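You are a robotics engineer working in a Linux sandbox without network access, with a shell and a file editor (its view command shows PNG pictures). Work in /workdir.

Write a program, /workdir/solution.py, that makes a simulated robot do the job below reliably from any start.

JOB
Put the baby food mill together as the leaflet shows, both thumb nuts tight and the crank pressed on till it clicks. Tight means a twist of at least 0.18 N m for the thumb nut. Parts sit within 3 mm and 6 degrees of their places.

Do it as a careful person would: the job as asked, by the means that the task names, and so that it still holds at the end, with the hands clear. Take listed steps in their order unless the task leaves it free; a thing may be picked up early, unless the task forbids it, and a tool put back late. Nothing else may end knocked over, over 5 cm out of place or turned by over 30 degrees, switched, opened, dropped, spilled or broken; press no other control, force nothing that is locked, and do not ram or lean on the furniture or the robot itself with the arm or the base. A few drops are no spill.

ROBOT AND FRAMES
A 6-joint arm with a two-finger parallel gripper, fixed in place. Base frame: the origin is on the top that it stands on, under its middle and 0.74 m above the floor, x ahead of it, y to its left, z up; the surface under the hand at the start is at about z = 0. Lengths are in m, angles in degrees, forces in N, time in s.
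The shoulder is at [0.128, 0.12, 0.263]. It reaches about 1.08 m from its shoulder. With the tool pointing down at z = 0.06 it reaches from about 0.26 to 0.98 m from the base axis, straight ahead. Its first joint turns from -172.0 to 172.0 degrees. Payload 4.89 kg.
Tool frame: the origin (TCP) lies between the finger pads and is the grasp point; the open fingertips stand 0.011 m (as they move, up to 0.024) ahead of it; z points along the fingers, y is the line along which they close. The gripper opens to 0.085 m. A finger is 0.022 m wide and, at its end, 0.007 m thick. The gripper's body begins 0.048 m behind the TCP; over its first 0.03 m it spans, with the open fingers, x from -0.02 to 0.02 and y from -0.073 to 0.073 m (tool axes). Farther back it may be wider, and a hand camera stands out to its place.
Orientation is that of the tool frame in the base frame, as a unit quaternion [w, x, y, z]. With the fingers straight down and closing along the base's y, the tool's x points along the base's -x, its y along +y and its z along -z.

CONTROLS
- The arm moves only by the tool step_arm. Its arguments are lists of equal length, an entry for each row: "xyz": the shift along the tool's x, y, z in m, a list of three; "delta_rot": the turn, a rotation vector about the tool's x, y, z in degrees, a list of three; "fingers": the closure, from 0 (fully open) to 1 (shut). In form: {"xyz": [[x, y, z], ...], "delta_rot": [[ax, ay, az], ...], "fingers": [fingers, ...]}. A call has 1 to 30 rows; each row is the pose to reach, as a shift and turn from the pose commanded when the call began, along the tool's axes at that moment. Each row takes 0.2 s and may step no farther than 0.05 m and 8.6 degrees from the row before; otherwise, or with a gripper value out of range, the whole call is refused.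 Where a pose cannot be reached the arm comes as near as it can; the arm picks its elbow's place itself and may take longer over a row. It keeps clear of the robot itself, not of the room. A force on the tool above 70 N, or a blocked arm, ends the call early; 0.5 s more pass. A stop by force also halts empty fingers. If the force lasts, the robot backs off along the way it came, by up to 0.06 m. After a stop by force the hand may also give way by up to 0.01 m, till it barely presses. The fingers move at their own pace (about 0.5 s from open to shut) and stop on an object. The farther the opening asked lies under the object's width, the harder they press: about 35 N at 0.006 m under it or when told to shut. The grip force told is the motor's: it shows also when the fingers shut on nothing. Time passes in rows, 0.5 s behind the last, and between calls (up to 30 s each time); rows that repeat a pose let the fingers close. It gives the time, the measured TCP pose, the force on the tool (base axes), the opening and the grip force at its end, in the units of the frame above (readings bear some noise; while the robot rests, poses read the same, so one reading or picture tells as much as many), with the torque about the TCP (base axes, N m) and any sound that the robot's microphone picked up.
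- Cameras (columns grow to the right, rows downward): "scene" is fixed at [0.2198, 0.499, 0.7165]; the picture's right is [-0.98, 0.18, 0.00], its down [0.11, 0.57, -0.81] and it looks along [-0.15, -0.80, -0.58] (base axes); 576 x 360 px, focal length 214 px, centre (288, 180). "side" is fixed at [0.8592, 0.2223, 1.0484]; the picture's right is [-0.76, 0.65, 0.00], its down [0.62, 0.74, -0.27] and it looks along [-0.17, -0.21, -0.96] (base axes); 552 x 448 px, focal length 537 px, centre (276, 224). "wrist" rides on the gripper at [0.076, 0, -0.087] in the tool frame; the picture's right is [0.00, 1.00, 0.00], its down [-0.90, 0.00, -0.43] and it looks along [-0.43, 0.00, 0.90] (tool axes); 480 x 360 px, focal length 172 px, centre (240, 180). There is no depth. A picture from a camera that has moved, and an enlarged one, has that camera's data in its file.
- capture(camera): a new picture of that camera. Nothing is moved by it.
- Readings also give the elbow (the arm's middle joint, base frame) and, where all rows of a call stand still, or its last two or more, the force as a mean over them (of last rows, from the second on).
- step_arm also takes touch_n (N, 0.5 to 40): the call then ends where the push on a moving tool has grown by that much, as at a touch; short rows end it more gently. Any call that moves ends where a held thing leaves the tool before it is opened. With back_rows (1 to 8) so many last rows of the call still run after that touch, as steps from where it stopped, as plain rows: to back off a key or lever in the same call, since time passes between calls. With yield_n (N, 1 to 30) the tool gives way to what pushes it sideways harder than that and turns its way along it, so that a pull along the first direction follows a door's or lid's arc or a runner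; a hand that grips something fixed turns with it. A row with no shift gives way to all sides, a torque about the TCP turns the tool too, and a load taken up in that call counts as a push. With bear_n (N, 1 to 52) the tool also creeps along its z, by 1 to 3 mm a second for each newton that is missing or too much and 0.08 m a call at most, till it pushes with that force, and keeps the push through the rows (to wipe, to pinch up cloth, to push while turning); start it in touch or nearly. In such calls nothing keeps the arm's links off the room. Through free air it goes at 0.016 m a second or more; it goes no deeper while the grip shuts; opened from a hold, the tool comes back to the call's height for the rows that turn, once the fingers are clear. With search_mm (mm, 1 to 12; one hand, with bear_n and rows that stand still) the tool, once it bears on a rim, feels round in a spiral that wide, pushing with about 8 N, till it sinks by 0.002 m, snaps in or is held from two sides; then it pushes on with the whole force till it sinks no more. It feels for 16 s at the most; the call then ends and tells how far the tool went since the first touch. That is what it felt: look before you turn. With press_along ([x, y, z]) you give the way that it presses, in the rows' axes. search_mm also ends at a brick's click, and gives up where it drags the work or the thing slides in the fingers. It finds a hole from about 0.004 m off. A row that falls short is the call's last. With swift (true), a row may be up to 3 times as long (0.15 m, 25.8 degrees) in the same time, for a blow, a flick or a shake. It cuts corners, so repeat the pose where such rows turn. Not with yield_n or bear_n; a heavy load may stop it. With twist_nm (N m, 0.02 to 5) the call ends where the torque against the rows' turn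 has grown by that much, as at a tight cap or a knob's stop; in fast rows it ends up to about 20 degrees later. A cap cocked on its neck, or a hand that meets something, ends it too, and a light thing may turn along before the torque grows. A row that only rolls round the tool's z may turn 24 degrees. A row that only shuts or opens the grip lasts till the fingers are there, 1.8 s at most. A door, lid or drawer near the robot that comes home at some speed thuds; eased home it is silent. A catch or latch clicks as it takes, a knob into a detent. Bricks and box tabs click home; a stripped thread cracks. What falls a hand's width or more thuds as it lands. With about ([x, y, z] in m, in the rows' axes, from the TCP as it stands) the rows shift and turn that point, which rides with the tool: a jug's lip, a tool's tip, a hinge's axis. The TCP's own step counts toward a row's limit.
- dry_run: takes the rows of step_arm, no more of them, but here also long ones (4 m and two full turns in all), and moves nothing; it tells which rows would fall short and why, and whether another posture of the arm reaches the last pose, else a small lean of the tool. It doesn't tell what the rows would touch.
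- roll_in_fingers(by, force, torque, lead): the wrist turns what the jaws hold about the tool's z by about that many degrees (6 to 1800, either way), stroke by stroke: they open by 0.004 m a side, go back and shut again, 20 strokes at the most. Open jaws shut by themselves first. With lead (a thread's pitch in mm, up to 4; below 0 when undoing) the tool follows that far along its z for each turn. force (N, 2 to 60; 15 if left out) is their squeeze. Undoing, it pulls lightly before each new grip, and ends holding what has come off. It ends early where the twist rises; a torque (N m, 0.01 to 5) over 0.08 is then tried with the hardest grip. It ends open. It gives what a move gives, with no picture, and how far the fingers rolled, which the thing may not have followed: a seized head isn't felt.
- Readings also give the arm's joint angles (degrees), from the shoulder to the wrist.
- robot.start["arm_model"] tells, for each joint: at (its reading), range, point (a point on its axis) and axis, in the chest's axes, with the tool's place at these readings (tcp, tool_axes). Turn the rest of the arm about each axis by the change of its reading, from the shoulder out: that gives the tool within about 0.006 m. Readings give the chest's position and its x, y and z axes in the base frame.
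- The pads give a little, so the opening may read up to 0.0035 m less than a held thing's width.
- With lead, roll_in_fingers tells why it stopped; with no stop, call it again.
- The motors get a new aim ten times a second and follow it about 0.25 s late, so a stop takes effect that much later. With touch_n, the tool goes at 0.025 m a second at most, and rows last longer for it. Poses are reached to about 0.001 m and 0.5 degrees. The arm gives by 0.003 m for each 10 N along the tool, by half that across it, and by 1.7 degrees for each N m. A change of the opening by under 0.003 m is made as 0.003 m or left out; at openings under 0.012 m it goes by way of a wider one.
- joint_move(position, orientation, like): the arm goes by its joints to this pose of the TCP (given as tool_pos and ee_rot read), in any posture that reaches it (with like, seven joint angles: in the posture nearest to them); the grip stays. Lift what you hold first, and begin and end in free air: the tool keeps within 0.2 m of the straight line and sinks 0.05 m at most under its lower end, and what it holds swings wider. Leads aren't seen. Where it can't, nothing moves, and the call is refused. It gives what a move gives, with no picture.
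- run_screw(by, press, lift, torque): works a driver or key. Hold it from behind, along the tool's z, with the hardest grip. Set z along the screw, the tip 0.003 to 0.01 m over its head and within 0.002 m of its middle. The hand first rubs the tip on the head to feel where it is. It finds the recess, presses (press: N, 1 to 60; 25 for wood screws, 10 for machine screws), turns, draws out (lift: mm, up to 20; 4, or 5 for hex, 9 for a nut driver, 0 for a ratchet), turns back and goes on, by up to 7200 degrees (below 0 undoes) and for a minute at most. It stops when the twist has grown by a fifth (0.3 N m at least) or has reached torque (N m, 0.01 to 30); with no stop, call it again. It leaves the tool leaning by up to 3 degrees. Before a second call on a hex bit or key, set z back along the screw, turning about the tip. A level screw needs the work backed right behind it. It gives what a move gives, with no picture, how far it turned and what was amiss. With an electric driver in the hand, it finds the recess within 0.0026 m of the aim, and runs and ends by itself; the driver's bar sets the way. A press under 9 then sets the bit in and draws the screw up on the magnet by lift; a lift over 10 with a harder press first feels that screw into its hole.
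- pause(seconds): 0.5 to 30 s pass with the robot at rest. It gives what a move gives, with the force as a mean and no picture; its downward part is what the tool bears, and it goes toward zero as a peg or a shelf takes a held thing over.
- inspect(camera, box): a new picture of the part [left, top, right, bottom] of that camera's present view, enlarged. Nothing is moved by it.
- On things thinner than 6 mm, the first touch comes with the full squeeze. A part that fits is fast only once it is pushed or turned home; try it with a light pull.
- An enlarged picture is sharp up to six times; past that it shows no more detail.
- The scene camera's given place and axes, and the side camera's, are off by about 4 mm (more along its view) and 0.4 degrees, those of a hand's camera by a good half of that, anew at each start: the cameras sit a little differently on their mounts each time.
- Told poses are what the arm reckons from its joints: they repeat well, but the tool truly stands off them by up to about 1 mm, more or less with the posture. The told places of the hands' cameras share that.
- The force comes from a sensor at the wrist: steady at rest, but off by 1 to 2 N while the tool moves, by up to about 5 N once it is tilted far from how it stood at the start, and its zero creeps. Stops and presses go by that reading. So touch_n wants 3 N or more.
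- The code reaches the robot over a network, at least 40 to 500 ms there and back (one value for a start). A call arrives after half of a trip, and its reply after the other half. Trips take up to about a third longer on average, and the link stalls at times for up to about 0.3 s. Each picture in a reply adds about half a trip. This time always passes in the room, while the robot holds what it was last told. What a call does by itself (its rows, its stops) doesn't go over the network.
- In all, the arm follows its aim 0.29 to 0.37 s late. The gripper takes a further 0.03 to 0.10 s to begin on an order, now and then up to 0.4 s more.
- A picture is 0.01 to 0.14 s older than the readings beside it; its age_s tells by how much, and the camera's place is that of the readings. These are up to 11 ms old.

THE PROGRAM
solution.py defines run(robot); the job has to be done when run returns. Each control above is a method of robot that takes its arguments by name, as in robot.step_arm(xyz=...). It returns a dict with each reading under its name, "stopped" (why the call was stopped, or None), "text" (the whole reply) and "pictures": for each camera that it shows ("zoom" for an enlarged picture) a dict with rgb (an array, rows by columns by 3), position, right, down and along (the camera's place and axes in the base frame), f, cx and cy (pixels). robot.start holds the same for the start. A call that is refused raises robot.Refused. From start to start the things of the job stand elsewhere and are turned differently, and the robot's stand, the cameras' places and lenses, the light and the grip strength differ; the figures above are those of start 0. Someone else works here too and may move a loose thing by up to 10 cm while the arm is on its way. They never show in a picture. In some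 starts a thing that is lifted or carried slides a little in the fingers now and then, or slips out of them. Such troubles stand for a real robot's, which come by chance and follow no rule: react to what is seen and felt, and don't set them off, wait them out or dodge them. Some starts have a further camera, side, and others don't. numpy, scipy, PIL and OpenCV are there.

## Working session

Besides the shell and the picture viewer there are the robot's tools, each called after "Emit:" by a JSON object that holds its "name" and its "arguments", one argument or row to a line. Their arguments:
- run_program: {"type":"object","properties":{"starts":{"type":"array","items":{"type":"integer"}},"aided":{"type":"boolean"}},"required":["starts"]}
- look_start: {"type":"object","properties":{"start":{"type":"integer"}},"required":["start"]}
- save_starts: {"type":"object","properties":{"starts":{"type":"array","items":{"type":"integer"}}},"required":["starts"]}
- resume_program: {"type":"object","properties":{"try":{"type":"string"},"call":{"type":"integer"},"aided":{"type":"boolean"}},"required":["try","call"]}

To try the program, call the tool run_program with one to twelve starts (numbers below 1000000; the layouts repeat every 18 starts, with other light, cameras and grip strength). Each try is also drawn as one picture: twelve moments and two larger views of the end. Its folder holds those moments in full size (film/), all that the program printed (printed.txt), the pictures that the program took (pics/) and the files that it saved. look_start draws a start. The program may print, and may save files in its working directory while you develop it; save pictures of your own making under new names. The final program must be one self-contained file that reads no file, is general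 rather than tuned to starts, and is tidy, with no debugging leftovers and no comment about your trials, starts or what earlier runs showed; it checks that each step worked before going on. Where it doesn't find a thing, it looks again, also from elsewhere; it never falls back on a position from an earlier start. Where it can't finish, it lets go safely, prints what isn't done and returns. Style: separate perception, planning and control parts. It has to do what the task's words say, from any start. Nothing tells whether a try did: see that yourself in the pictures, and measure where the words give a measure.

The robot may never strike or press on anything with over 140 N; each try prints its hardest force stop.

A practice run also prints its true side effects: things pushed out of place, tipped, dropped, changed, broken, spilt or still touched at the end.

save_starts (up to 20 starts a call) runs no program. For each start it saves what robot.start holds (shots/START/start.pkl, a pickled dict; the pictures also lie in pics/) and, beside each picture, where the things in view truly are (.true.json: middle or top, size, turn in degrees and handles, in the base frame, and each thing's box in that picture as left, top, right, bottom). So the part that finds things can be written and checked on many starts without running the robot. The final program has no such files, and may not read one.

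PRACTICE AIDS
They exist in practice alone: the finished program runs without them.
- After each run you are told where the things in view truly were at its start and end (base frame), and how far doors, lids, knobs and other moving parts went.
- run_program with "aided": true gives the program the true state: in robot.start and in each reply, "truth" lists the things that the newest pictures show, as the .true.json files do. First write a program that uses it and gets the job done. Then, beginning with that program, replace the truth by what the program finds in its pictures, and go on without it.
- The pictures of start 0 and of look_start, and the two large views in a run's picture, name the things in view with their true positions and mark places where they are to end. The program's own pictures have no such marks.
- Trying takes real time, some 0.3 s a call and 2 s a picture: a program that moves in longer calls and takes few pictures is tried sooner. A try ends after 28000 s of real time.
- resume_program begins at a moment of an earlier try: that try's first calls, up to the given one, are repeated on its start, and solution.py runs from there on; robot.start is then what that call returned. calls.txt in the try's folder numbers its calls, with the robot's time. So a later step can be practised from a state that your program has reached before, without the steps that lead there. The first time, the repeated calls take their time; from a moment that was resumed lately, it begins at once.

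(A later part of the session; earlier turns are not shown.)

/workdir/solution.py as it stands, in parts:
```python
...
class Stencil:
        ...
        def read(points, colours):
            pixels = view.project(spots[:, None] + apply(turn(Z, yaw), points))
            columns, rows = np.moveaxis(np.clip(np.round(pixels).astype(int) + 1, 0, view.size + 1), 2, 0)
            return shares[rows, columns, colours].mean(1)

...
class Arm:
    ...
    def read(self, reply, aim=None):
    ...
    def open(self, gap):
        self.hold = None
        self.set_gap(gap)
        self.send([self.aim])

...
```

Emit:
{"name": "run_program", "arguments": {
  "starts": [0,1,7],
  "aided": true
}}

```text
start 0: the program ran to its end; ended at 365 s after 159 calls; force stops 0; side effects: none; picture: runs/036_start0/film.png
truly, at the start (base frame, m): food mill pot middle [0.627, 0.085, 0.071], turned 140.0 degrees; mill hopper middle [0.923, -0.068, 0.033], turned 134.0 degrees; sieve disc middle [0.847, -0.315, 0.009], turned -174.0 degrees; mill paddle middle [0.706, -0.223, 0.044], turned 37.0 degrees; pressure sleeve middle [0.81, -0.209, 0.015], turned 146.0 degrees; bridge bar middle [0.806, -0.141, 0.004], turned 135.0 degrees; thumb nut middle [0.664, -0.108, 0.008], turned 122.0 degrees; thumb nut middle [0.903, -0.233, 0.008], turned -45.0 degrees; mill crank middle [0.793, 0.006, 0.02], turned -137.0 degrees; food mill leaflet middle [0.383, -0.076, 0.133], turned 146.0 degrees
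truly, at the end (base frame, m): food mill pot middle [0.627, 0.085, 0.071], turned 140.0 degrees; mill hopper middle [0.627, 0.084, 0.092], turned 140.0 degrees; sieve disc middle [0.847, -0.315, 0.009], turned -174.0 degrees; mill paddle middle [0.706, -0.223, 0.044], turned 37.0 degrees; pressure sleeve middle [0.81, -0.209, 0.015], turned 146.0 degrees; bridge bar middle [0.806, -0.141, 0.004], turned 135.0 degrees; thumb nut middle [0.664, -0.108, 0.008], turned 122.0 degrees; thumb nut middle [0.903, -0.233, 0.008], turned -45.0 degrees; mill crank middle [0.778, -0.01, 0.02], turned -150.0 degrees; food mill leaflet middle [0.383, -0.076, 0.133], turned 146.0 degrees
The mill is put together.

start 1: the program ran to its end; ended at 451 s after 164 calls; force stops 0; side effects: none; picture: runs/036_start1/film.png
truly, at the start (base frame, m): food mill pot middle [0.573, 0.067, 0.071], turned -31.0 degrees; mill hopper middle [0.937, -0.089, 0.033], turned -58.0 degrees; sieve disc middle [0.83, -0.304, 0.009], turned -59.0 degrees; mill paddle middle [0.711, -0.236, 0.044], turned 61.0 degrees; pressure sleeve middle [0.652, -0.177, 0.015], turned 124.0 degrees; bridge bar middle [0.761, -0.12, 0.004], turned 131.0 degrees; thumb nut middle [0.701, -0.149, 0.008], turned 83.0 degrees; thumb nut middle [0.892, -0.227, 0.008], turned -20.0 degrees; mill crank middle [0.791, -0.017, 0.02], turned -135.0 degrees; food mill leaflet middle [0.363, -0.162, 0.133], turned 142.0 degrees
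truly, at the end (base frame, m): food mill pot middle [0.573, 0.067, 0.071], turned -31.0 degrees; mill hopper middle [0.573, 0.067, 0.092], turned -31.0 degrees; sieve disc middle [0.83, -0.304, 0.009], turned -59.0 degrees; mill paddle middle [0.711, -0.236, 0.044], turned 61.0 degrees; pressure sleeve middle [0.652, -0.177, 0.015], turned 124.0 degrees; bridge bar middle [0.761, -0.12, 0.004], turned 131.0 degrees; thumb nut middle [0.701, -0.149, 0.008], turned 83.0 degrees; thumb nut middle [0.892, -0.227, 0.008], turned -20.0 degrees; mill crank middle [0.764, -0.008, 0.02], turned -150.0 degrees; food mill leaflet middle [0.363, -0.162, 0.133], turned 142.0 degrees
The mill is put together.

start 7: the program ran to its end; ended at 416 s after 150 calls; force stops 0; side effects: none; picture: runs/036_start7/film.png
truly, at the start (base frame, m): food mill pot middle [0.588, 0.105, 0.071], turned 86.0 degrees; mill hopper middle [0.913, -0.095, 0.033], turned 135.0 degrees; sieve disc middle [0.801, -0.318, 0.009], turned -39.0 degrees; mill paddle middle [0.714, -0.22, 0.044], turned 46.0 degrees; pressure sleeve middle [0.623, -0.107, 0.015], turned 116.0 degrees; bridge bar middle [0.81, -0.15, 0.004], turned 135.0 degrees; thumb nut middle [0.691, -0.074, 0.008], turned 47.0 degrees; thumb nut middle [0.892, -0.264, 0.008], turned -46.0 degrees; mill crank middle [0.784, -0.008, 0.02], turned -136.0 degrees; food mill leaflet middle [0.369, -0.149, 0.133], turned 136.0 degrees
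truly, at the end (base frame, m): food mill pot middle [0.588, 0.105, 0.071], turned 86.0 degrees; mill hopper middle [0.588, 0.105, 0.092], turned -94.0 degrees; sieve disc middle [0.801, -0.318, 0.009], turned -39.0 degrees; mill paddle middle [0.714, -0.22, 0.044], turned 46.0 degrees; pressure sleeve middle [0.623, -0.107, 0.015], turned 116.0 degrees; bridge bar middle [0.81, -0.15, 0.004], turned 135.0 degrees; thumb nut middle [0.691, -0.074, 0.008], turned 47.0 degrees; thumb nut middle [0.892, -0.264, 0.008], turned -46.0 degrees; mill crank middle [0.735, 0.025, 0.02], turned -180.0 degrees; food mill leaflet middle [0.369, -0.149, 0.133], turned 136.0 degrees
The mill is put together.
```

```bash
cd /workdir/dev; for d in ../runs/036_*; do echo "== $d"; grep "PRINT\|\] trace\|\] transfer\|BUG" $d/log.txt | sed 's/ (.*\..s cpu)//; s/array(//g; s/ F \[.*//' | grep -v "put together" | cut -c1-100 | head -12; done
```

```text
== ../runs/036_start0
[41 52s] PRINT tipping (938.2 -91.9 210.8 | yaw -60.0 tilt 125.0)
[71 133s] trace hopper FOUND mid [906. -26.  33.]
[71 133s] transfer hopper NO WAY
[71 133s] transfer hopper t180>t180 pick
[71 133s] transfer crank t0>t0 pick
[85 185s] transfer hopper t180>t180 pick
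[107 235s] trace hopper FOUND mid [922. -64.  33.]
[107 235s] transfer hopper t180>t73 pick
[128 304s] trace hopper FOUND mid [929.  22.  32.]
[128 304s] transfer hopper t0>t0 pick
== ../runs/036_start1
[32 53s] PRINT tipping (950.0 -112.8 150.8 | yaw -60.0 tilt 125.0)
[66 144s] trace hopper FOUND mid [907. -18.  33.]
[66 144s] transfer hopper NO WAY
[66 144s] transfer hopper t180>t180 pick
[66 144s] transfer crank t0>t0 pick
[80 218s] transfer hopper t180>t180 pick
[103 284s] trace hopper FOUND mid [858. -72.  33.]
[103 284s] transfer hopper t180>t73 pick
[125 369s] trace hopper FOUND mid [928.  19.  32.]
[125 369s] transfer hopper t0>t0 pick
== ../runs/036_start7
[31 52s] PRINT tipping (924.2 -119.9 122.8 | yaw -60.0 tilt 125.0)
[62 140s] trace hopper FOUND mid [886. -54.  33.]
[62 140s] transfer hopper NO WAY
[62 140s] transfer hopper t180>t180 pick
[62 140s] transfer crank t0>t0 pick
[76 214s] transfer hopper t180>t180 pick
[98 272s] trace hopper FOUND mid [848. -35.  33.]
[98 272s] transfer hopper t180>t73 pick
[119 347s] trace hopper FOUND mid [859.  49.  32.]
[119 347s] transfer hopper t0>t0 pick
```

```bash
cd /workdir/dev && awk 'length>120' src/*.py | head; wc -l src/*.py; cat build.sh; cat s.sh; ls /workdir; sh build.sh; python -c "import ast;ast.parse(open('/workdir/solution.py').read())"; wc -l /workdir/solution.py
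```

```text
  204 src/10_geometry.py
  303 src/20_parts.py
  200 src/30_fit.py
  158 src/35_find.py
  169 src/37_rummage.py
  190 src/40_eyes.py
  265 src/50_plan.py
  113 src/60_arm.py
  408 src/70_job.py
 2010 total
cd /workdir/dev; if [ "$1" = final ]; then for f in src/*.py; do cat $f; [ $f != src/70_job.py ] && echo; done > ../solution.py; else cat src/*.py footer.py $1 > ../solution.py; fi; python -m py_compile ../solution.py; rm -rf ../__pycache__
# s.sh run : events only
for d in /workdir/runs/$1*; do echo "== $d"; grep "PRINT\|END\|Error\|BUG\|  File\|lower.*False\|LOGFAIL\|\] lose\|final False\|NO WAY\|leant\|INJECTED at\|\] trace\|stopped.*force on the tool\|blocked\|out of reach" $d/log.txt | sed 's/ (.*\..s cpu)//; s/ {.*} / /; s/ gap .* M \[[^]]*\]//; s/array(//g' | grep -v "\] feel left" | sed 's/ pick (.*final/ final/' | cut -c1-${W:-200} | head -${N:-45}; done
dev
pics
runs
shots
solution.py
start0
2171 /workdir/solution.py
```

```bash
cd /workdir/dev && cat src/70_job.py
```

```text
# =====================================================================================
# The job: keeping track of the things, handling them, and the leaflet's steps
# =====================================================================================

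LOOSE_PARTS = (HOPPER, DISC, BAR, CRANK, PADDLE, SLEEVE, NUT, NUT)
ATTEMPTS = 12
SEARCHES = 2
TIGHT = 0.25
PITCH = 1.0
ASIDES = ((0, 0), (-0.7, -0.4), (0.8, 0), (0, 0.9), (0, -1), (-1.5, 0.4), (1.5, -0.9), (1.3, 1.2), (-1.5, -1.3))
PRESSES = (12, 20, 28, 36, 44, 52)


class Scout:
    """Takes the hand about among the things, and looks for those whose places are not known."""

    def __init__(self, arm, eyes, linkage):
        self.arm, self.eyes, self.linkage = arm, eyes, linkage
        self.searches = collections.Counter()

    def planner(self, *but):
        things = [thing for thing in self.eyes.things if thing not in but]
        return Planner(self.linkage, things, self.eyes.places, self.eyes.unseen)

    def travel(self, goal):
        """Go to a pose, high enough to pass over any thing whose place is not known."""
        gap = max(self.arm.gap, FULL_GAP * (1 - self.arm.closure))
        lowest = max([thing.kind.mesh.vertices[:, 2].max() + 0.11 for thing in self.eyes.lost], default=0.0)
        self.arm.follow(self.planner().path(self.arm.aim, goal, gap, self.eyes.held, lowest))

    def visit(self, stations):
        """Go to each of the stations at which there is room, with the fingers out of the picture if they are empty."""
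        for station in stations:
            if self.planner().slack(station, FULL_GAP, self.eyes.held) > 0:
                if not self.eyes.held:
                    self.arm.set_gap(FULL_GAP)
                self.travel(station)
                yield station

    def search(self, stations, wanted):
        """Look from one station after another until the wanted things are found at rest; gives the views."""
        views = []
        for _ in self.visit(itertools.takewhile(lambda _: set(wanted) & set(self.eyes.lost), stations)):
            views.append(self.eyes.look())
            self.eyes.take_stock(views[-1])
        return views

    def round(self, point, distance):
        """Stations on three sides of a point."""
        return [self.linkage.vantage(point, distance, yaw, tilt=-8) for yaw in (110, 0, -110)]

    def overlooks(self):
        """Stations high over the table. The wrist looks about first; then the base swings the shoulder backward."""
        bearing = self.linkage.posture(self.arm.aim).bearing
        return [self.linkage.tool_at(bearing + swing, 0.56, 0.57, turn(X, lean) @ turn(Y, 18) @ DOWN)
                for swing in (0, 20, 40, -15, -30, -45) for lean in (0, -30, 30)]

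    def sweep(self, bearing):
        """Stations low enough to make out the small parts."""
        return [turn(Z, bearing + offset) @ shift(reach, 0, 0.38) @ DOWN
                for reach, offsets in ((0.76, (-20, -40, 5, 30)), (0.88, (-10, -30, 15))) for offset in offsets]

    def survey(self, mill):
        """Calibrate the camera, then find the tall things from high up and the small ones from lower down."""
        leaflet, parts = Thing(LEAFLET, np.eye(4)), [Thing(kind, np.eye(4)) for kind in LOOSE_PARTS]
        self.eyes.things, self.eyes.lost = [], [leaflet, mill]
        self.arm.follow([at_height(self.arm.aim, 0.5)])
        stations = self.overlooks()
        if not any(self.eyes.calibrate() for _ in self.visit(stations[:9])):
            raise Mishap("the camera does not make out the fingers")
        self.search(stations, [leaflet, mill])
        if self.eyes.lost:
            raise Mishap(f"the {self.eyes.lost[0].kind.name} is not to be seen")
        self.eyes.lost += parts
        self.search(self.sweep(heading(mill.middle)), parts)
        if mill in self.eyes.things:
            self.eyes.calibrate(mill, [self.eyes.look(mill.cloud) for _ in self.visit(self.round(mill.middle, 0.33))])
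        for thing in self.eyes.lost:
            thing.pose = shift(*np.mean(self.eyes.places, axis=0))

    def examine(self, thing, hunch):
        """Look closely, from three sides, for a lost part round the pose that it may have."""
        place = apply(hunch, thing.kind.middle)
        views = [self.eyes.look([place], thing.kind.size / 2 + 0.035) for _ in self.visit(self.round(place, 0.3))]
        if views:
            self.eyes.trace(thing, views, hunch)

    def find(self, thing):
        """Look for a lost thing round where it was last, then all over the table."""
        place, views = thing.middle * [1, 1, 0], []
        wider = [self.linkage.vantage(apply(turn(Z, offset), place), 0.48) for offset in (-22, 22)]
        wider += [self.linkage.vantage(place * 0.7, 0.55, yaw) for yaw in (60, -60)]
        everywhere = self.sweep(heading(np.mean(self.eyes.places, axis=0)) + 12)
        for stations, radius in ((self.round(place, 0.42), 0.25), (wider, 0.4), (everywhere, 0.58)):
            views += self.search(self.overlooks() if thing.kind is LEAFLET else stations, [thing])
            if not thing.kind.grasps:
                continue
            if thing in self.eyes.things:
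                self.eyes.lose(thing)
                self.examine(thing, thing.pose)
                if thing in self.eyes.lost:
                    self.eyes.regain(thing)
            elif views:
                for hunch in Rummage(thing.kind, views, self.eyes.things, place).guesses(radius, 3, apart=0.05):
                    if thing in self.eyes.lost and norm(self.eyes.places - hunch[:3, 3] * [1, 1, 0]).min() < 0.28:
                        self.examine(thing, hunch)
            if thing in self.eyes.things:
                break

    def check_table(self):
        """Look over the whole table for things that have moved, and find those that are lost, large ones first."""
        if not self.eyes.lost:
            middle = np.mean([thing.middle for thing in self.eyes.things], axis=0)
            for _ in self.visit([self.linkage.vantage(middle, 0.55, tilt=12)]):
                self.eyes.take_stock(self.eyes.look())
        sought = set()
        while set(self.eyes.lost) - sought:
            things = [thing for thing in largest_first(self.eyes.lost) if thing not in sought]
            sought.update(things)
            for thing in things:
                if self.searches[thing] < SEARCHES and not (self.eyes.held and thing.kind.grasps):
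                    self.find(thing)
                    self.searches[thing] += thing in self.eyes.lost


class Handler:
    """Takes parts up and sets them down."""

    def __init__(self, arm, eyes, scout):
        self.arm, self.eyes, self.scout = arm, eyes, scout
        self.grasp = None
        self.failures = collections.Counter()

    @property
    def width(self):
        return self.grasp.width

    def pick(self, thing, grasp):
        self.grasp = grasp
        self.arm.set_gap(grasp.width + SPARE_GAP)
        self.scout.travel(thing.pose @ grasp.tool @ shift(z=-BACK_OFF))
        self.eyes.expect(thing, 0.005)
        self.arm.follow([thing.pose @ grasp.tool @ shift(z=-0.035)])
        if self.arm.feel(thing.pose @ grasp.tool, 5) > 0.003:
            self.give_up(thing, f"the fingers met something on their way to the {thing.kind.name}")
        self.eyes.expect(thing, 0.002)
        if not self.arm.grip(grasp.width):
            self.arm.open(grasp.width + SPARE_GAP)
            self.give_up(thing, f"the fingers missed the {thing.kind.name}")
        self.eyes.take(thing)
        self.arm.follow([shift(z=LIFT) @ self.arm.aim], 0.015)

    def give_up(self, thing, why):
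        """The grasp has failed, so the part is to be seen anew and taken otherwise."""
        self.failures[self.grasp] += 1
        self.eyes.lose(thing)
        raise Mishap(why)

    def release(self):
        self.arm.open(self.width + SPARE_GAP)
        self.eyes.let_go()
        self.back_off()

    def back_off(self):
        self.arm.follow([self.scout.linkage.within_reach(self.arm.aim @ shift(z=-BACK_OFF))], 0.02)

    def put_down(self, rest):
        thing = self.eyes.held
        self.scout.travel(shift(z=LIFT) @ rest @ inverse(thing.pose))
        self.eyes.fit_held([self.eyes.look_at_held()])
        self.arm.follow([shift(z=rise) @ rest @ inverse(thing.pose) for rise in (LIFT, 0.012)])
        self.arm.feel(shift(z=-0.003) @ rest @ inverse(thing.pose), 4, (0.003, 0.007))
        self.release()
        thing.pose = rest
        if thing.kind.rests_in(rest):
            return self.eyes.expect(thing, 0.006)
        self.eyes.lose(thing)
        self.scout.examine(thing, rest)
        if thing in self.eyes.lost:
            raise Mishap(f"the {thing.kind.name} can't be made out where it was set down")

    def fetch(self, part, goals, rise):
        """Take a part in a grasp that suits one of the goals, by way of the table if need be; gives that goal."""
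        for _ in range(7):
            move = self.scout.planner(part).transfer(part, goals, rise, self.failures)
            if move is None:
                self.make_room(part, goals, rise)
                continue
            part.pose = move.start
            self.pick(part, move.grasp)
            if move.final:
                return move.goal
            self.put_down(move.goal)
        raise Mishap(f"the {part.kind.name} would not be turned")

    def make_room(self, part, goals, rise):
        """Move a part's nearest loose neighbour toward a free spot; if that is no help, it has to be seen anew."""
        neighbours = self.eyes.neighbours(part)
        helps = self.scout.planner(part, *neighbours).transfer(part, goals, rise, self.failures)
        for thing in neighbours if helps else ():
            planner = self.scout.planner(thing)
            for rests in itertools.islice(planner.rests(thing), 2):
                move = planner.transfer(thing, rests, LIFT, self.failures)
                if move:
                    thing.pose = move.start
                    self.pick(thing, move.grasp)
                    return self.put_down(move.goal)
        self.eyes.lose(part)
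        raise Mishap(f"there is no way to take the {part.kind.name}")

    def clear_hand(self):
        """Leave the hand empty and in free air; a part that it still holds is set down on the table."""
        if self.eyes.held and self.arm.hold is not None:
            self.failures[self.grasp] += 1
            self.scout.check_table()
            self.put_down(self.scout.planner().parking(self.eyes.held, self.arm.tool, self.width))
        elif self.eyes.held:
            self.eyes.lose(self.eyes.let_go())
        if self.arm.tool[2, 3] < 0.2:
            self.back_off()

    def withdraw(self):
        """Take the hand up, clear of everything; what it still holds is first lowered onto what lies beneath."""
        if self.arm.hold is not None:
            self.arm.feel(shift(z=-self.arm.aim[2, 3]) @ self.arm.aim, 4)
            self.release()
        self.arm.follow([self.scout.linkage.within_reach(at_height(self.arm.aim, 0.42))])


class Job:
    def __init__(self, robot):
        self.arm = Arm(robot)
        self.eyes = Eyes(robot, self.arm)
        self.scout = Scout(self.arm, self.eyes, Linkage(robot.start))
        self.handler = Handler(self.arm, self.eyes, self.scout)
        self.mill = Thing(POT, np.eye(4))
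        self.seated = {POT: np.eye(4)}

    def seats(self, step):
        """The poses in the mill's frame, one for each yaw, that will do for a step's part."""
        x, y, z = np.array(step.seat) * MM
        dx, dy, _ = self.seated[step.guide][:3, 3]
        return [shift(x + dx, y + dy, z) @ turn(Z, yaw) for yaw in step.yaws]

    def misfit(self, step, seat, pose):
        return step.misfit(self.mill.pose @ seat, pose)

    def over(self, seat, rise):
        """The tool's pose that holds the part a rise above a seat."""
        return shift(z=rise) @ self.mill.pose @ seat @ inverse(self.eyes.held.pose)

    def peek(self):
        """Views of the mill with the held part moved out of the way, to one side and then to the other."""
        start, views = self.arm.aim, []
        for side in (-0.03, 0.03):
            self.arm.follow([shift(z=0.01) @ start, shift(z=0.01) @ start @ shift(y=side)], 0.015)
            views.append(self.eyes.look(self.mill.cloud))
        self.arm.follow([shift(z=0.01) @ start, start], 0.015)
        return views

    def sight(self, step, seat):
        """Make out the held part and the mill in the same pictures."""
        peeks = self.peek() if step.blind else []
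        views = [self.eyes.look(self.mill.cloud), self.eyes.look_at_held()]
        if len(step.holes) > 1:
            holes = apply(self.arm.tool @ self.eyes.held.pose, np.array(step.holes) * MM)
            views += [self.eyes.look([hole, hole - 0.03 * Z], 0.02) for hole in holes]
        if not self.eyes.fit_held(views):
            raise Mishap(f"the {step.kind.name} can't be made out in the fingers")
        self.eyes.fit_mill(views + peeks, self.mill, seat[:3, 3])
        if self.scout.planner().slack(self.over(seat, 0), self.handler.width + SPARE_GAP) < -0.003:
            raise Mishap(f"the {step.kind.name} sits awry in the fingers")

    def lower(self, step, seat):
        """Lower the part past one edge after another and down to its seat; tells whether it got there."""
        top = self.arm.aim
        start = self.over(seat, 0)[2, 3]
        for rise in [edge - 0.008 for edge in step.edges if edge > 0.012] + [-0.003]:
            edges = [edge - rise - 0.001 for edge in (*step.edges, 0.002)]
            self.arm.feel(at_height(top, start + rise), 12, edges)
            if not self.eyes.fit_held([self.eyes.look_at_held()]):
                return False
            due = shift(z=max(rise, 0)) @ self.mill.pose @ seat
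            if step.misfit(due, self.arm.tool @ self.eyes.held.pose, lag=0.002 if rise > 0 else 0.001) > 1:
                return False
        return True

    def insert(self, step, seat):
        """Bring the held part down to its seat; where it catches, lift it and come down a little to one side."""
        hover = step.edges[0] + 0.007
        self.scout.travel(self.over(seat, step.clear))
        self.sight(step, seat)
        self.arm.follow([self.over(seat, step.clear), self.over(seat, hover)], 0.02)
        for x, y in ASIDES:
            self.sight(step, seat)
            holes = apply(self.eyes.held.pose, np.array(step.holes) * MM)
            aside = apply(turn(Z, heading(self.arm.tool[:3, 0])), [x * MM, y * MM, 0])
            self.arm.settle(shift(*aside) @ self.over(seat, hover - 0.003), holes)
            if self.lower(step, seat):
                return
            print(f"the {step.kind.name} caught on its way down")
            self.arm.follow([at_height(self.arm.aim, self.over(seat, hover + 0.002)[2, 3])], 0.008)
        raise Mishap(f"the {step.kind.name} won't go down")

    def inspect(self, step, part, seat):
        """Make sure, with the hand off it, that the part is at its seat."""
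        part.pose = self.mill.pose @ seat
        views = [self.eyes.look(self.mill.cloud), self.eyes.look(part.cloud)]
        self.eyes.fit_mill(views, self.mill, seat[:3, 3])
        self.eyes.fit_seated(views, part, self.mill.pose @ seat)
        if self.misfit(step, seat, part.pose) > 1:
            raise Mishap(f"the {step.kind.name} is not at its seat")

    def tighten(self, step, nut, seat):
        """Screw a thumb nut down from straight above until it is tight."""
        self.arm.set_gap(0.028 + SPARE_GAP)
        tool = self.scout.planner(nut).upright_tool(nut.pose, 0.0065, 0.028, ANY_YAW)
        self.scout.travel(shift(z=0.016) @ tool)
        self.inspect(step, nut, seat)
        tool = placed(tool, nut.pose[:3, 3] + (0.0065 + fingertip(0.028)) * Z)
        self.arm.settle(shift(z=0.012) @ tool, [[0, 0, 0.02]])
        if self.arm.feel(tool, 5) > 0.003:
            raise Mishap("the fingers met something on their way to the thumb nut")
        tight = self.arm.screw(PITCH, TIGHT)
        self.handler.back_off()
        self.inspect(step, nut, shift(z=-step.travel) @ seat)
        if not tight:
            raise Mishap("the thumb nut did not come tight")

    def press_on(self, step, crank, seat):
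        """Press on the crank's hub with the shut fingertips until it clicks."""
        self.arm.set_gap(0.0)
        tool = self.scout.planner(crank).upright_tool(crank.pose, 0.020, 0.0, (0, 180))
        self.scout.travel(shift(z=0.012) @ tool)
        self.arm.settle(shift(z=0.005) @ tool, [[0, 0, 0.02]])
        self.arm.feel(shift(z=-0.003) @ tool, 4, (0.003,))
        self.arm.press(PRESSES)
        self.arm.set_gap(0.04)
        self.handler.back_off()
        self.inspect(step, crank, shift(z=-step.travel) @ seat)
        if not self.arm.clicked():
            raise Mishap("the crank did not click")

    def join(self, step, part, seat):
        """From now on the part is seen, and kept clear of, as a piece of the mill."""
        seen = inverse(self.mill.pose) @ part.pose
        pose = shift(z=-step.travel) @ between(seat, placed(seat, [*seen[:2, 3], seat[2, 3]]), step.play)
        if len(step.holes) == 1:
            pose = placed(turn(Z, heading(seen[:3, 0])), pose[:3, 3])
        self.eyes.things.remove(part)
        self.seated[step.kind] = pose
        self.mill.kind = Kind("mill", self.mill.kind.mesh.joined(step.kind.mesh, pose), 180)

    def look_at_seat(self, step):
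        """A part that was lost over its seat may have fallen onto it."""
        seat = self.mill.pose @ self.seats(step)[0]
        for part in list(self.eyes.lost):
            over_seat = norm((part.middle - seat[:3, 3])[:2]) < 0.06
            if part.kind is step.kind and over_seat and not self.scout.searches[part]:
                self.scout.examine(part, seat)

    def attempt(self, step):
        self.look_at_seat(step)
        self.scout.check_table()
        parts = [thing for thing in self.eyes.things if thing.kind is step.kind]
        if not parts or self.mill in self.eyes.lost:
            raise Mishap(f"the {(self.mill if parts else step).kind.name} is not to be seen")
        part = min(parts, key=lambda part: norm(part.middle - self.mill.middle))
        seat = min(self.seats(step), key=lambda seat: self.misfit(step, seat, part.pose))
        if self.misfit(step, seat, part.pose) > 1:
            goal = self.handler.fetch(part, [self.mill.pose @ seat for seat in self.seats(step)], step.clear)
            seat = inverse(self.mill.pose) @ goal
            self.arm.heard = ""
            self.insert(step, seat)
            self.handler.release()
            self.inspect(step, part, seat)
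        if step.kind is NUT:
            self.tighten(step, part, seat)
        if step.kind is CRANK:
            self.press_on(step, part, seat)
        self.join(step, part, seat)

    def do(self, step):
        """Try a step until it is done, each time with an empty hand; tells whether it is."""
        self.scout.searches.clear()
        return persist(step.name, ATTEMPTS, self.handler.clear_hand, lambda: self.attempt(step))


def persist(name, attempts, *actions):
    """Do the actions in turn, and begin again whatever goes wrong; tells whether they went through."""
    for _ in range(attempts):
        try:
            for action in actions:
                action()
            return True
        except Exception as trouble:
            print(f"{name}: {trouble}")
    return False


def run(robot):
    job, left = Job(robot), STEPS
    if persist("looking round", 3, lambda: job.scout.survey(job.mill)):
        left = list(itertools.dropwhile(job.do, STEPS))
    persist("emptying the hand", 3, job.handler.clear_hand)
    persist("clearing away", 3, job.handler.withdraw)
    print("Not done: " + ", ".join(step.name for step in left) if left else "The mill is put together.")
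```

Emit:
{"name": "run_program", "arguments": {
  "starts": [400,401,402,403,404,405,406,407,408,409,410,411]
}}

```text
start 400: the program ran to its end; ended at 1189 s after 451 calls; force stops 0; side effects: none; picture: runs/037_start400/film.png
truly, at the start (base frame, m): food mill pot middle [0.642, 0.078, 0.071], turned -145.0 degrees; mill hopper middle [0.916, -0.117, 0.033], turned 135.0 degrees; sieve disc middle [0.791, -0.327, 0.009], turned 175.0 degrees; mill paddle middle [0.741, -0.221, 0.044], turned 39.0 degrees; pressure sleeve middle [0.829, -0.238, 0.015], turned -163.0 degrees; bridge bar middle [0.806, -0.141, 0.004], turned 135.0 degrees; thumb nut middle [0.695, -0.149, 0.008], turned 141.0 degrees; thumb nut middle [0.905, -0.25, 0.008], turned 62.0 degrees; mill crank middle [0.82, -0.004, 0.011], turned -127.0 degrees; food mill leaflet middle [0.405, -0.096, 0.133], turned 133.0 degrees
truly, at the end (base frame, m): food mill pot middle [0.64, 0.077, 0.071], turned -145.0 degrees; mill hopper middle [0.64, 0.077, 0.091], turned -145.0 degrees; sieve disc middle [0.641, 0.077, 0.071], turned -152.0 degrees; mill paddle middle [0.641, 0.077, 0.108], turned 34.0 degrees; pressure sleeve middle [0.64, 0.077, 0.109], turned -110.0 degrees; bridge bar middle [0.641, 0.077, 0.128], turned -145.0 degrees; thumb nut middle [0.708, 0.124, 0.14], turned -178.0 degrees; thumb nut middle [0.573, 0.031, 0.14], turned 138.0 degrees; mill crank middle [0.66, 0.091, 0.158], turned 35.0 degrees; food mill leaflet middle [0.405, -0.096, 0.133], turned 133.0 degrees
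hopper on the studs: the hopper is not where it was
sleeve on the shaft: the part slipped out of the fingers
crank pressed on: the part slipped out of the fingers
The mill is put together.

start 401: the simulator could not run this start; take another

start 402: the program ran to its end; ended at 877 s after 324 calls; force stops 0; side effects: none; picture: runs/037_start402/film.png
truly, at the start (base frame, m): food mill pot middle [0.631, -0.041, 0.071], turned -14.0 degrees; mill hopper middle [0.945, -0.196, 0.033], turned 141.0 degrees; sieve disc middle [0.85, -0.425, 0.009], turned -166.0 degrees; mill paddle middle [0.79, -0.298, 0.044], turned 49.0 degrees; pressure sleeve middle [0.737, -0.209, 0.015], turned -167.0 degrees; bridge bar middle [0.841, -0.247, 0.004], turned 135.0 degrees; thumb nut middle [0.72, -0.26, 0.008], turned -48.0 degrees; thumb nut middle [0.944, -0.36, 0.008], turned -32.0 degrees; mill crank middle [0.826, -0.102, 0.02], turned -121.0 degrees; food mill leaflet middle [0.398, -0.159, 0.133], turned 130.0 degrees
truly, at the end (base frame, m): food mill pot middle [0.629, -0.04, 0.071], turned -14.0 degrees; mill hopper middle [0.63, -0.041, 0.091], turned 166.0 degrees; sieve disc middle [0.631, -0.041, 0.071], turned -175.0 degrees; mill paddle middle [0.631, -0.041, 0.108], turned -14.0 degrees; pressure sleeve middle [0.631, -0.041, 0.109], turned 177.0 degrees; bridge bar middle [0.63, -0.041, 0.128], turned 166.0 degrees; thumb nut middle [0.709, -0.06, 0.14], turned -37.0 degrees; thumb nut middle [0.55, -0.02, 0.14], turned -40.0 degrees; mill crank middle [0.607, -0.035, 0.158], turned 166.0 degrees; food mill leaflet middle [0.398, -0.159, 0.133], turned 130.0 degrees
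bridge bar on the studs: the bridge bar is not where it was
The mill is put together.

start 403: the program ran to its end; ended at 984 s after 382 calls; force stops 0; side effects: none; picture: runs/037_start403/film.png
truly, at the start (base frame, m): food mill pot middle [0.588, 0.105, 0.071], turned 86.0 degrees; mill hopper middle [0.913, -0.095, 0.033], turned 135.0 degrees; sieve disc middle [0.801, -0.318, 0.009], turned -39.0 degrees; mill paddle middle [0.714, -0.22, 0.044], turned 46.0 degrees; pressure sleeve middle [0.623, -0.107, 0.015], turned 116.0 degrees; bridge bar middle [0.81, -0.149, 0.004], turned 135.0 degrees; thumb nut middle [0.691, -0.074, 0.008], turned 47.0 degrees; thumb nut middle [0.892, -0.264, 0.008], turned -46.0 degrees; mill crank middle [0.784, -0.008, 0.02], turned -136.0 degrees; food mill leaflet middle [0.369, -0.149, 0.133], turned 136.0 degrees
truly, at the end (base frame, m): food mill pot middle [0.586, 0.106, 0.071], turned 86.0 degrees; mill hopper middle [0.586, 0.106, 0.091], turned -95.0 degrees; sieve disc middle [0.586, 0.106, 0.071], turned 16.0 degrees; mill paddle middle [0.587, 0.106, 0.108], turned 84.0 degrees; pressure sleeve middle [0.587, 0.106, 0.109], turned 139.0 degrees; bridge bar middle [0.587, 0.106, 0.128], turned -94.0 degrees; thumb nut middle [0.592, 0.187, 0.14], turned -32.0 degrees; thumb nut middle [0.58, 0.024, 0.14], turned -130.0 degrees; mill crank middle [0.585, 0.082, 0.158], turned -94.0 degrees
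hopper on the studs: the hopper is not where it was
hopper on the studs: the part slipped out of the fingers
first thumb nut tight: the part slipped out of the fingers
the thumb nut caught on its way down
The mill is put together.

start 404: the program ran to its end; ended at 956 s after 393 calls; force stops 0; side effects: none; picture: runs/037_start404/film.png
truly, at the start (base frame, m): food mill pot middle [0.628, -0.02, 0.071], turned 24.0 degrees; mill hopper middle [0.958, -0.203, 0.033], turned 134.0 degrees; sieve disc middle [0.853, -0.425, 0.009], turned -69.0 degrees; mill paddle middle [0.763, -0.35, 0.044], turned 39.0 degrees; pressure sleeve middle [0.74, -0.25, 0.015], turned -107.0 degrees; bridge bar middle [0.825, -0.244, 0.004], turned 133.0 degrees; thumb nut middle [0.726, -0.156, 0.008], turned 47.0 degrees; thumb nut middle [0.944, -0.34, 0.008], turned 81.0 degrees; mill crank middle [0.811, -0.1, 0.011], turned 43.0 degrees; food mill leaflet middle [0.41, -0.246, 0.133], turned 129.0 degrees
truly, at the end (base frame, m): food mill pot middle [0.626, -0.019, 0.071], turned 23.0 degrees; mill hopper middle [0.625, -0.02, 0.091], turned -157.0 degrees; sieve disc middle [0.625, -0.02, 0.071], turned -63.0 degrees; mill paddle middle [0.625, -0.02, 0.108], turned 23.0 degrees; pressure sleeve middle [0.626, -0.02, 0.109], turned -82.0 degrees; bridge bar middle [0.625, -0.019, 0.128], turned -157.0 degrees; thumb nut middle [0.701, 0.013, 0.14], turned 59.0 degrees; thumb nut middle [0.551, -0.052, 0.14], turned 98.0 degrees; mill crank middle [0.647, -0.009, 0.158], turned 27.0 degrees
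bridge bar on the studs: the part slipped out of the fingers
bridge bar on the studs: the part slipped out of the fingers
second thumb nut tight: the thumb nut is not where it was
The mill is put together.

start 405: the program ran to its end; ended at 908 s after 395 calls; force stops 0; side effects: none; picture: runs/037_start405/film.png
truly, at the start (base frame, m): food mill pot middle [0.597, 0.052, 0.071], turned 24.0 degrees; mill hopper middle [0.949, -0.121, 0.033], turned 130.0 degrees; sieve disc middle [0.863, -0.345, 0.009], turned -32.0 degrees; mill paddle middle [0.803, -0.26, 0.044], turned 57.0 degrees; pressure sleeve middle [0.746, -0.09, 0.015], turned -177.0 degrees; bridge bar middle [0.841, -0.177, 0.004], turned 135.0 degrees; thumb nut middle [0.709, -0.243, 0.008], turned -109.0 degrees; thumb nut middle [0.946, -0.282, 0.008], turned -30.0 degrees; mill crank middle [0.819, -0.045, 0.02], turned -115.0 degrees; food mill leaflet middle [0.395, -0.123, 0.133], turned 136.0 degrees
truly, at the end (base frame, m): food mill pot middle [0.595, 0.052, 0.071], turned 23.0 degrees; mill hopper middle [0.595, 0.052, 0.091], turned -157.0 degrees; sieve disc middle [0.595, 0.052, 0.071], turned -12.0 degrees; mill paddle middle [0.595, 0.052, 0.108], turned 20.0 degrees; pressure sleeve middle [0.595, 0.052, 0.109], turned -148.0 degrees; bridge bar middle [0.596, 0.052, 0.128], turned -157.0 degrees; thumb nut middle [0.67, 0.084, 0.14], turned -58.0 degrees; thumb nut middle [0.52, 0.02, 0.14], turned 5.0 degrees; mill crank middle [0.573, 0.043, 0.158], turned -157.0 degrees; food mill leaflet middle [0.395, -0.123, 0.133], turned 136.0 degrees
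the bridge bar caught on its way down
the bridge bar caught on its way down
bridge bar on the studs: the part slipped out of the fingers
The mill is put together.

start 406: the program ran to its end; ended at 1105 s after 467 calls; force stops 0; side effects: none; picture: runs/037_start406/film.png
truly, at the start (base frame, m): food mill pot middle [0.691, 0.021, 0.071], turned -53.0 degrees; mill hopper middle [0.985, -0.18, 0.033], turned 137.0 degrees; sieve disc middle [0.865, -0.378, 0.009], turned 128.0 degrees; mill paddle middle [0.832, -0.29, 0.044], turned 43.0 degrees; pressure sleeve middle [0.757, -0.266, 0.015], turned -92.0 degrees; bridge bar middle [0.867, -0.214, 0.004], turned 135.0 degrees; thumb nut middle [0.73, -0.213, 0.008], turned -38.0 degrees; thumb nut middle [0.94, -0.335, 0.008], turned -36.0 degrees; mill crank middle [0.851, -0.079, 0.02], turned -131.0 degrees
truly, at the end (base frame, m): food mill pot middle [0.741, -0.051, 0.071], turned 11.0 degrees; mill hopper middle [0.741, -0.051, 0.091], turned 11.0 degrees; sieve disc middle [0.741, -0.051, 0.071], turned 43.0 degrees; mill paddle middle [0.741, -0.051, 0.108], turned 10.0 degrees; pressure sleeve middle [0.742, -0.051, 0.109], turned -82.0 degrees; bridge bar middle [0.741, -0.051, 0.128], turned -169.0 degrees; thumb nut middle [0.821, -0.035, 0.14], turned -5.0 degrees; thumb nut middle [0.66, -0.067, 0.14], turned -100.0 degrees; mill crank middle [0.765, -0.046, 0.158], turned 11.0 degrees; food mill leaflet middle [0.535, -0.261, 0.133], turned 131.0 degrees
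hopper on the studs: the hopper can't be made out in the fingers
hopper on the studs: the part slipped out of the fingers
hopper on the studs: the pot is not where it was
hopper on the studs: the part slipped out of the fingers
second thumb nut tight: the thumb nut is not where it was
The mill is put together.

start 407: the program ran to its end; ended at 1006 s after 343 calls; force stops 0; side effects: none; picture: runs/037_start407/film.png
truly, at the start (base frame, m): food mill pot middle [0.646, -0.07, 0.071], turned -140.0 degrees; mill hopper middle [0.911, -0.23, 0.033], turned -37.0 degrees; sieve disc middle [0.83, -0.475, 0.009], turned -111.0 degrees; mill paddle middle [0.774, -0.366, 0.044], turned 25.0 degrees; pressure sleeve middle [0.705, -0.299, 0.015], turned -60.0 degrees; bridge bar middle [0.61, -0.29, 0.004], turned 136.0 degrees; thumb nut middle [0.674, -0.225, 0.008], turned 136.0 degrees; thumb nut middle [0.908, -0.389, 0.008], turned -35.0 degrees; mill crank middle [0.752, -0.183, 0.02], turned -145.0 degrees; food mill leaflet middle [0.443, -0.351, 0.133], turned 127.0 degrees
truly, at the end (base frame, m): food mill pot middle [0.644, -0.069, 0.071], turned -141.0 degrees; mill hopper middle [0.644, -0.068, 0.091], turned 39.0 degrees; sieve disc middle [0.645, -0.068, 0.071], turned -69.0 degrees; mill paddle middle [0.645, -0.068, 0.108], turned 38.0 degrees; pressure sleeve middle [0.646, -0.068, 0.109], turned -50.0 degrees; bridge bar middle [0.645, -0.068, 0.128], turned -141.0 degrees; thumb nut middle [0.708, -0.017, 0.14], turned 158.0 degrees; thumb nut middle [0.58, -0.12, 0.14], turned -32.0 degrees; mill crank middle [0.626, -0.084, 0.158], turned -141.0 degrees
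sleeve on the shaft: the sleeve is not where it was
The mill is put together.

start 408: the program ran to its end; ended at 901 s after 350 calls; force stops 0; side effects: none; picture: runs/037_start408/film.png
truly, at the start (base frame, m): food mill pot middle [0.585, -0.003, 0.071], turned 132.0 degrees; mill hopper middle [0.935, -0.156, 0.033], turned 135.0 degrees; sieve disc middle [0.826, -0.389, 0.009], turned -129.0 degrees; mill paddle middle [0.754, -0.316, 0.044], turned 52.0 degrees; pressure sleeve middle [0.724, -0.186, 0.015], turned -145.0 degrees; bridge bar middle [0.806, -0.212, 0.004], turned 135.0 degrees; thumb nut middle [0.644, -0.239, 0.008], turned 171.0 degrees; thumb nut middle [0.901, -0.32, 0.008], turned 116.0 degrees; mill crank middle [0.764, -0.072, 0.011], turned 120.0 degrees; food mill leaflet middle [0.415, -0.262, 0.133], turned 137.0 degrees
truly, at the end (base frame, m): food mill pot middle [0.583, -0.003, 0.071], turned 132.0 degrees; mill hopper middle [0.584, -0.004, 0.091], turned 132.0 degrees; sieve disc middle [0.584, -0.004, 0.071], turned -122.0 degrees; mill paddle middle [0.584, -0.004, 0.108], turned 131.0 degrees; pressure sleeve middle [0.584, -0.004, 0.109], turned 153.0 degrees; bridge bar middle [0.584, -0.004, 0.128], turned 132.0 degrees; thumb nut middle [0.638, -0.064, 0.14], turned 153.0 degrees; thumb nut middle [0.528, 0.058, 0.14], turned 76.0 degrees; mill crank middle [0.6, -0.022, 0.158], turned -48.0 degrees
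The mill is put together.

start 409: the program ran to its end; ended at 866 s after 359 calls; force stops 0; side effects: none; picture: runs/037_start409/film.png
truly, at the start (base frame, m): food mill pot middle [0.635, -0.027, 0.071], turned 122.0 degrees; mill hopper middle [0.955, -0.183, 0.033], turned 140.0 degrees; sieve disc middle [0.858, -0.405, 0.009], turned -38.0 degrees; mill paddle middle [0.747, -0.347, 0.044], turned 46.0 degrees; pressure sleeve middle [0.727, -0.222, 0.015], turned 131.0 degrees; bridge bar middle [0.807, -0.219, 0.004], turned 125.0 degrees; thumb nut middle [0.672, -0.233, 0.008], turned -35.0 degrees; thumb nut middle [0.941, -0.354, 0.008], turned -47.0 degrees; mill crank middle [0.825, -0.111, 0.02], turned -146.0 degrees; food mill leaflet middle [0.424, -0.291, 0.133], turned 135.0 degrees
truly, at the end (base frame, m): food mill pot middle [0.634, -0.026, 0.071], turned 123.0 degrees; mill hopper middle [0.634, -0.026, 0.091], turned 123.0 degrees; sieve disc middle [0.634, -0.026, 0.071], turned 6.0 degrees; mill paddle middle [0.634, -0.026, 0.108], turned 121.0 degrees; pressure sleeve middle [0.634, -0.026, 0.109], turned 128.0 degrees; bridge bar middle [0.634, -0.026, 0.128], turned 122.0 degrees; thumb nut middle [0.678, -0.096, 0.14], turned -77.0 degrees; thumb nut middle [0.59, 0.043, 0.14], turned -19.0 degrees; mill crank middle [0.621, -0.006, 0.158], turned 122.0 degrees
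hopper on the studs: the hopper is not where it was
the paddle caught on its way down
The mill is put together.

start 410: the program ran to its end; ended at 792 s after 316 calls; force stops 0; side effects: none; picture: runs/037_start410/film.png
truly, at the start (base frame, m): food mill pot middle [0.64, 0.098, 0.071], turned -28.0 degrees; mill hopper middle [0.959, -0.12, 0.033], turned 137.0 degrees; sieve disc middle [0.829, -0.353, 0.009], turned 180.0 degrees; mill paddle middle [0.783, -0.229, 0.044], turned 49.0 degrees; pressure sleeve middle [0.753, -0.177, 0.015], turned 83.0 degrees; bridge bar middle [0.841, -0.177, 0.004], turned 135.0 degrees; thumb nut middle [0.711, -0.106, 0.008], turned -146.0 degrees; thumb nut middle [0.942, -0.282, 0.008], turned -54.0 degrees; mill crank middle [0.805, -0.051, 0.02], turned -128.0 degrees; food mill leaflet middle [0.426, -0.163, 0.133], turned 150.0 degrees
truly, at the end (base frame, m): food mill pot middle [0.639, 0.098, 0.071], turned -28.0 degrees; mill hopper middle [0.639, 0.098, 0.091], turned 152.0 degrees; sieve disc middle [0.64, 0.098, 0.071], turned -141.0 degrees; mill paddle middle [0.64, 0.098, 0.108], turned 151.0 degrees; pressure sleeve middle [0.64, 0.098, 0.109], turned 120.0 degrees; bridge bar middle [0.639, 0.098, 0.128], turned 152.0 degrees; thumb nut middle [0.711, 0.06, 0.14], turned -170.0 degrees; thumb nut middle [0.567, 0.137, 0.14], turned -75.0 degrees; mill crank middle [0.618, 0.11, 0.158], turned 152.0 degrees
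The mill is put together.

start 411: the program ran to its end; ended at 859 s after 338 calls; force stops 0; side effects: none; picture: runs/037_start411/film.png
truly, at the start (base frame, m): food mill pot middle [0.491, -0.411, 0.071], turned 112.0 degrees; mill hopper middle [0.585, -0.765, 0.033], turned 86.0 degrees; sieve disc middle [0.366, -0.83, 0.009], turned -80.0 degrees; mill paddle middle [0.391, -0.737, 0.044], turned 10.0 degrees; pressure sleeve middle [0.425, -0.625, 0.015], turned -93.0 degrees; bridge bar middle [0.47, -0.72, 0.004], turned 90.0 degrees; thumb nut middle [0.418, -0.671, 0.008], turned -48.0 degrees; thumb nut middle [0.456, -0.872, 0.008], turned 153.0 degrees; mill crank middle [0.542, -0.618, 0.02], turned 162.0 degrees; food mill leaflet middle [0.154, -0.381, 0.133], turned 97.0 degrees
truly, at the end (base frame, m): food mill pot middle [0.491, -0.41, 0.071], turned 112.0 degrees; mill hopper middle [0.491, -0.411, 0.091], turned 112.0 degrees; sieve disc middle [0.491, -0.411, 0.071], turned -74.0 degrees; mill paddle middle [0.491, -0.411, 0.108], turned 110.0 degrees; pressure sleeve middle [0.491, -0.412, 0.109], turned -54.0 degrees; bridge bar middle [0.491, -0.411, 0.128], turned 112.0 degrees; thumb nut middle [0.522, -0.486, 0.14], turned -53.0 degrees; thumb nut middle [0.46, -0.335, 0.14], turned 133.0 degrees; mill crank middle [0.482, -0.389, 0.158], turned 112.0 degrees
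hopper on the studs: the hopper is not where it was
The mill is put together.
```

```bash
cd /workdir/dev && W=170 N=30 sh s.sh 037_start406; W=170 N=20 sh s.sh 037_start405; W=170 N=20 sh s.sh 037_start409; cat /workdir/runs/037_start406/printed.txt | tail -12; ls /workdir/runs | tail -14
```

```text
== /workdir/runs/037_start406
[48 67s] PRINT hopper on the studs: the hopper can't be made out in the fingers
[49 72s] PRINT hopper on the studs: the part slipped out of the fingers
[49 72s] lose hopper
[52 78s] lose crank
[59 86s] lose bridge bar
[60 86s] lose sleeve
[77 122s] lose thumb nut
[78 122s] trace hopper FOUND mid [ 696. -138.   91.]
[82 144s] lose thumb nut
[91 157s] trace thumb nut FOUND mid [ 730. -212.    8.]
[103 185s] lose pot
[103 185s] PRINT hopper on the studs: the pot is not where it was
[117 207s] PRINT hopper on the studs: the part slipped out of the fingers
[117 207s] lose hopper
[123 216s] lose hopper
[129 230s] trace hopper FOUND mid [723.  94.  32.]
[343 723s] lose thumb nut
[343 723s] PRINT second thumb nut tight: the thumb nut is not where it was
[347 731s] lose thumb nut
[353 744s] trace thumb nut FOUND mid [ 934. -406.    8.]
[353 744s] transfer thumb nut t0>t0 pick
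[412 1006s] transfer crank t0>t0 pick
[467 1104s] PRINT The mill is put together.
[467 1104s] END
== /workdir/runs/037_start405
[183 274s] lower bridge bar False
[183 274s] PRINT the bridge bar caught on its way down
[203 300s] lower bridge bar False
[203 300s] PRINT the bridge bar caught on its way down
[220 324s] PRINT bridge bar on the studs: the part slipped out of the fingers
[220 324s] lose bridge bar
[227 340s] trace bridge bar FOUND mid [596.  53. 128.]
[395 908s] PRINT The mill is put together.
[395 908s] END
== /workdir/runs/037_start409
[36 46s] lose hopper
[36 46s] PRINT hopper on the studs: the hopper is not where it was
[40 54s] lose hopper
[47 67s] trace hopper FOUND mid [ 996. -272.   32.]
[134 213s] lower paddle False
[134 213s] PRINT the paddle caught on its way down
[359 866s] PRINT The mill is put together.
[359 866s] END
hopper on the studs: the hopper can't be made out in the fingers
hopper on the studs: the part slipped out of the fingers
hopper on the studs: the pot is not where it was
hopper on the studs: the part slipped out of the fingers
second thumb nut tight: the thumb nut is not where it was
The mill is put together.
036_start0
036_start1
036_start7
037_start400
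037_start402
037_start403
037_start404
037_start405
037_start406
037_start407
037_start408
037_start409
037_start410
037_start411
```

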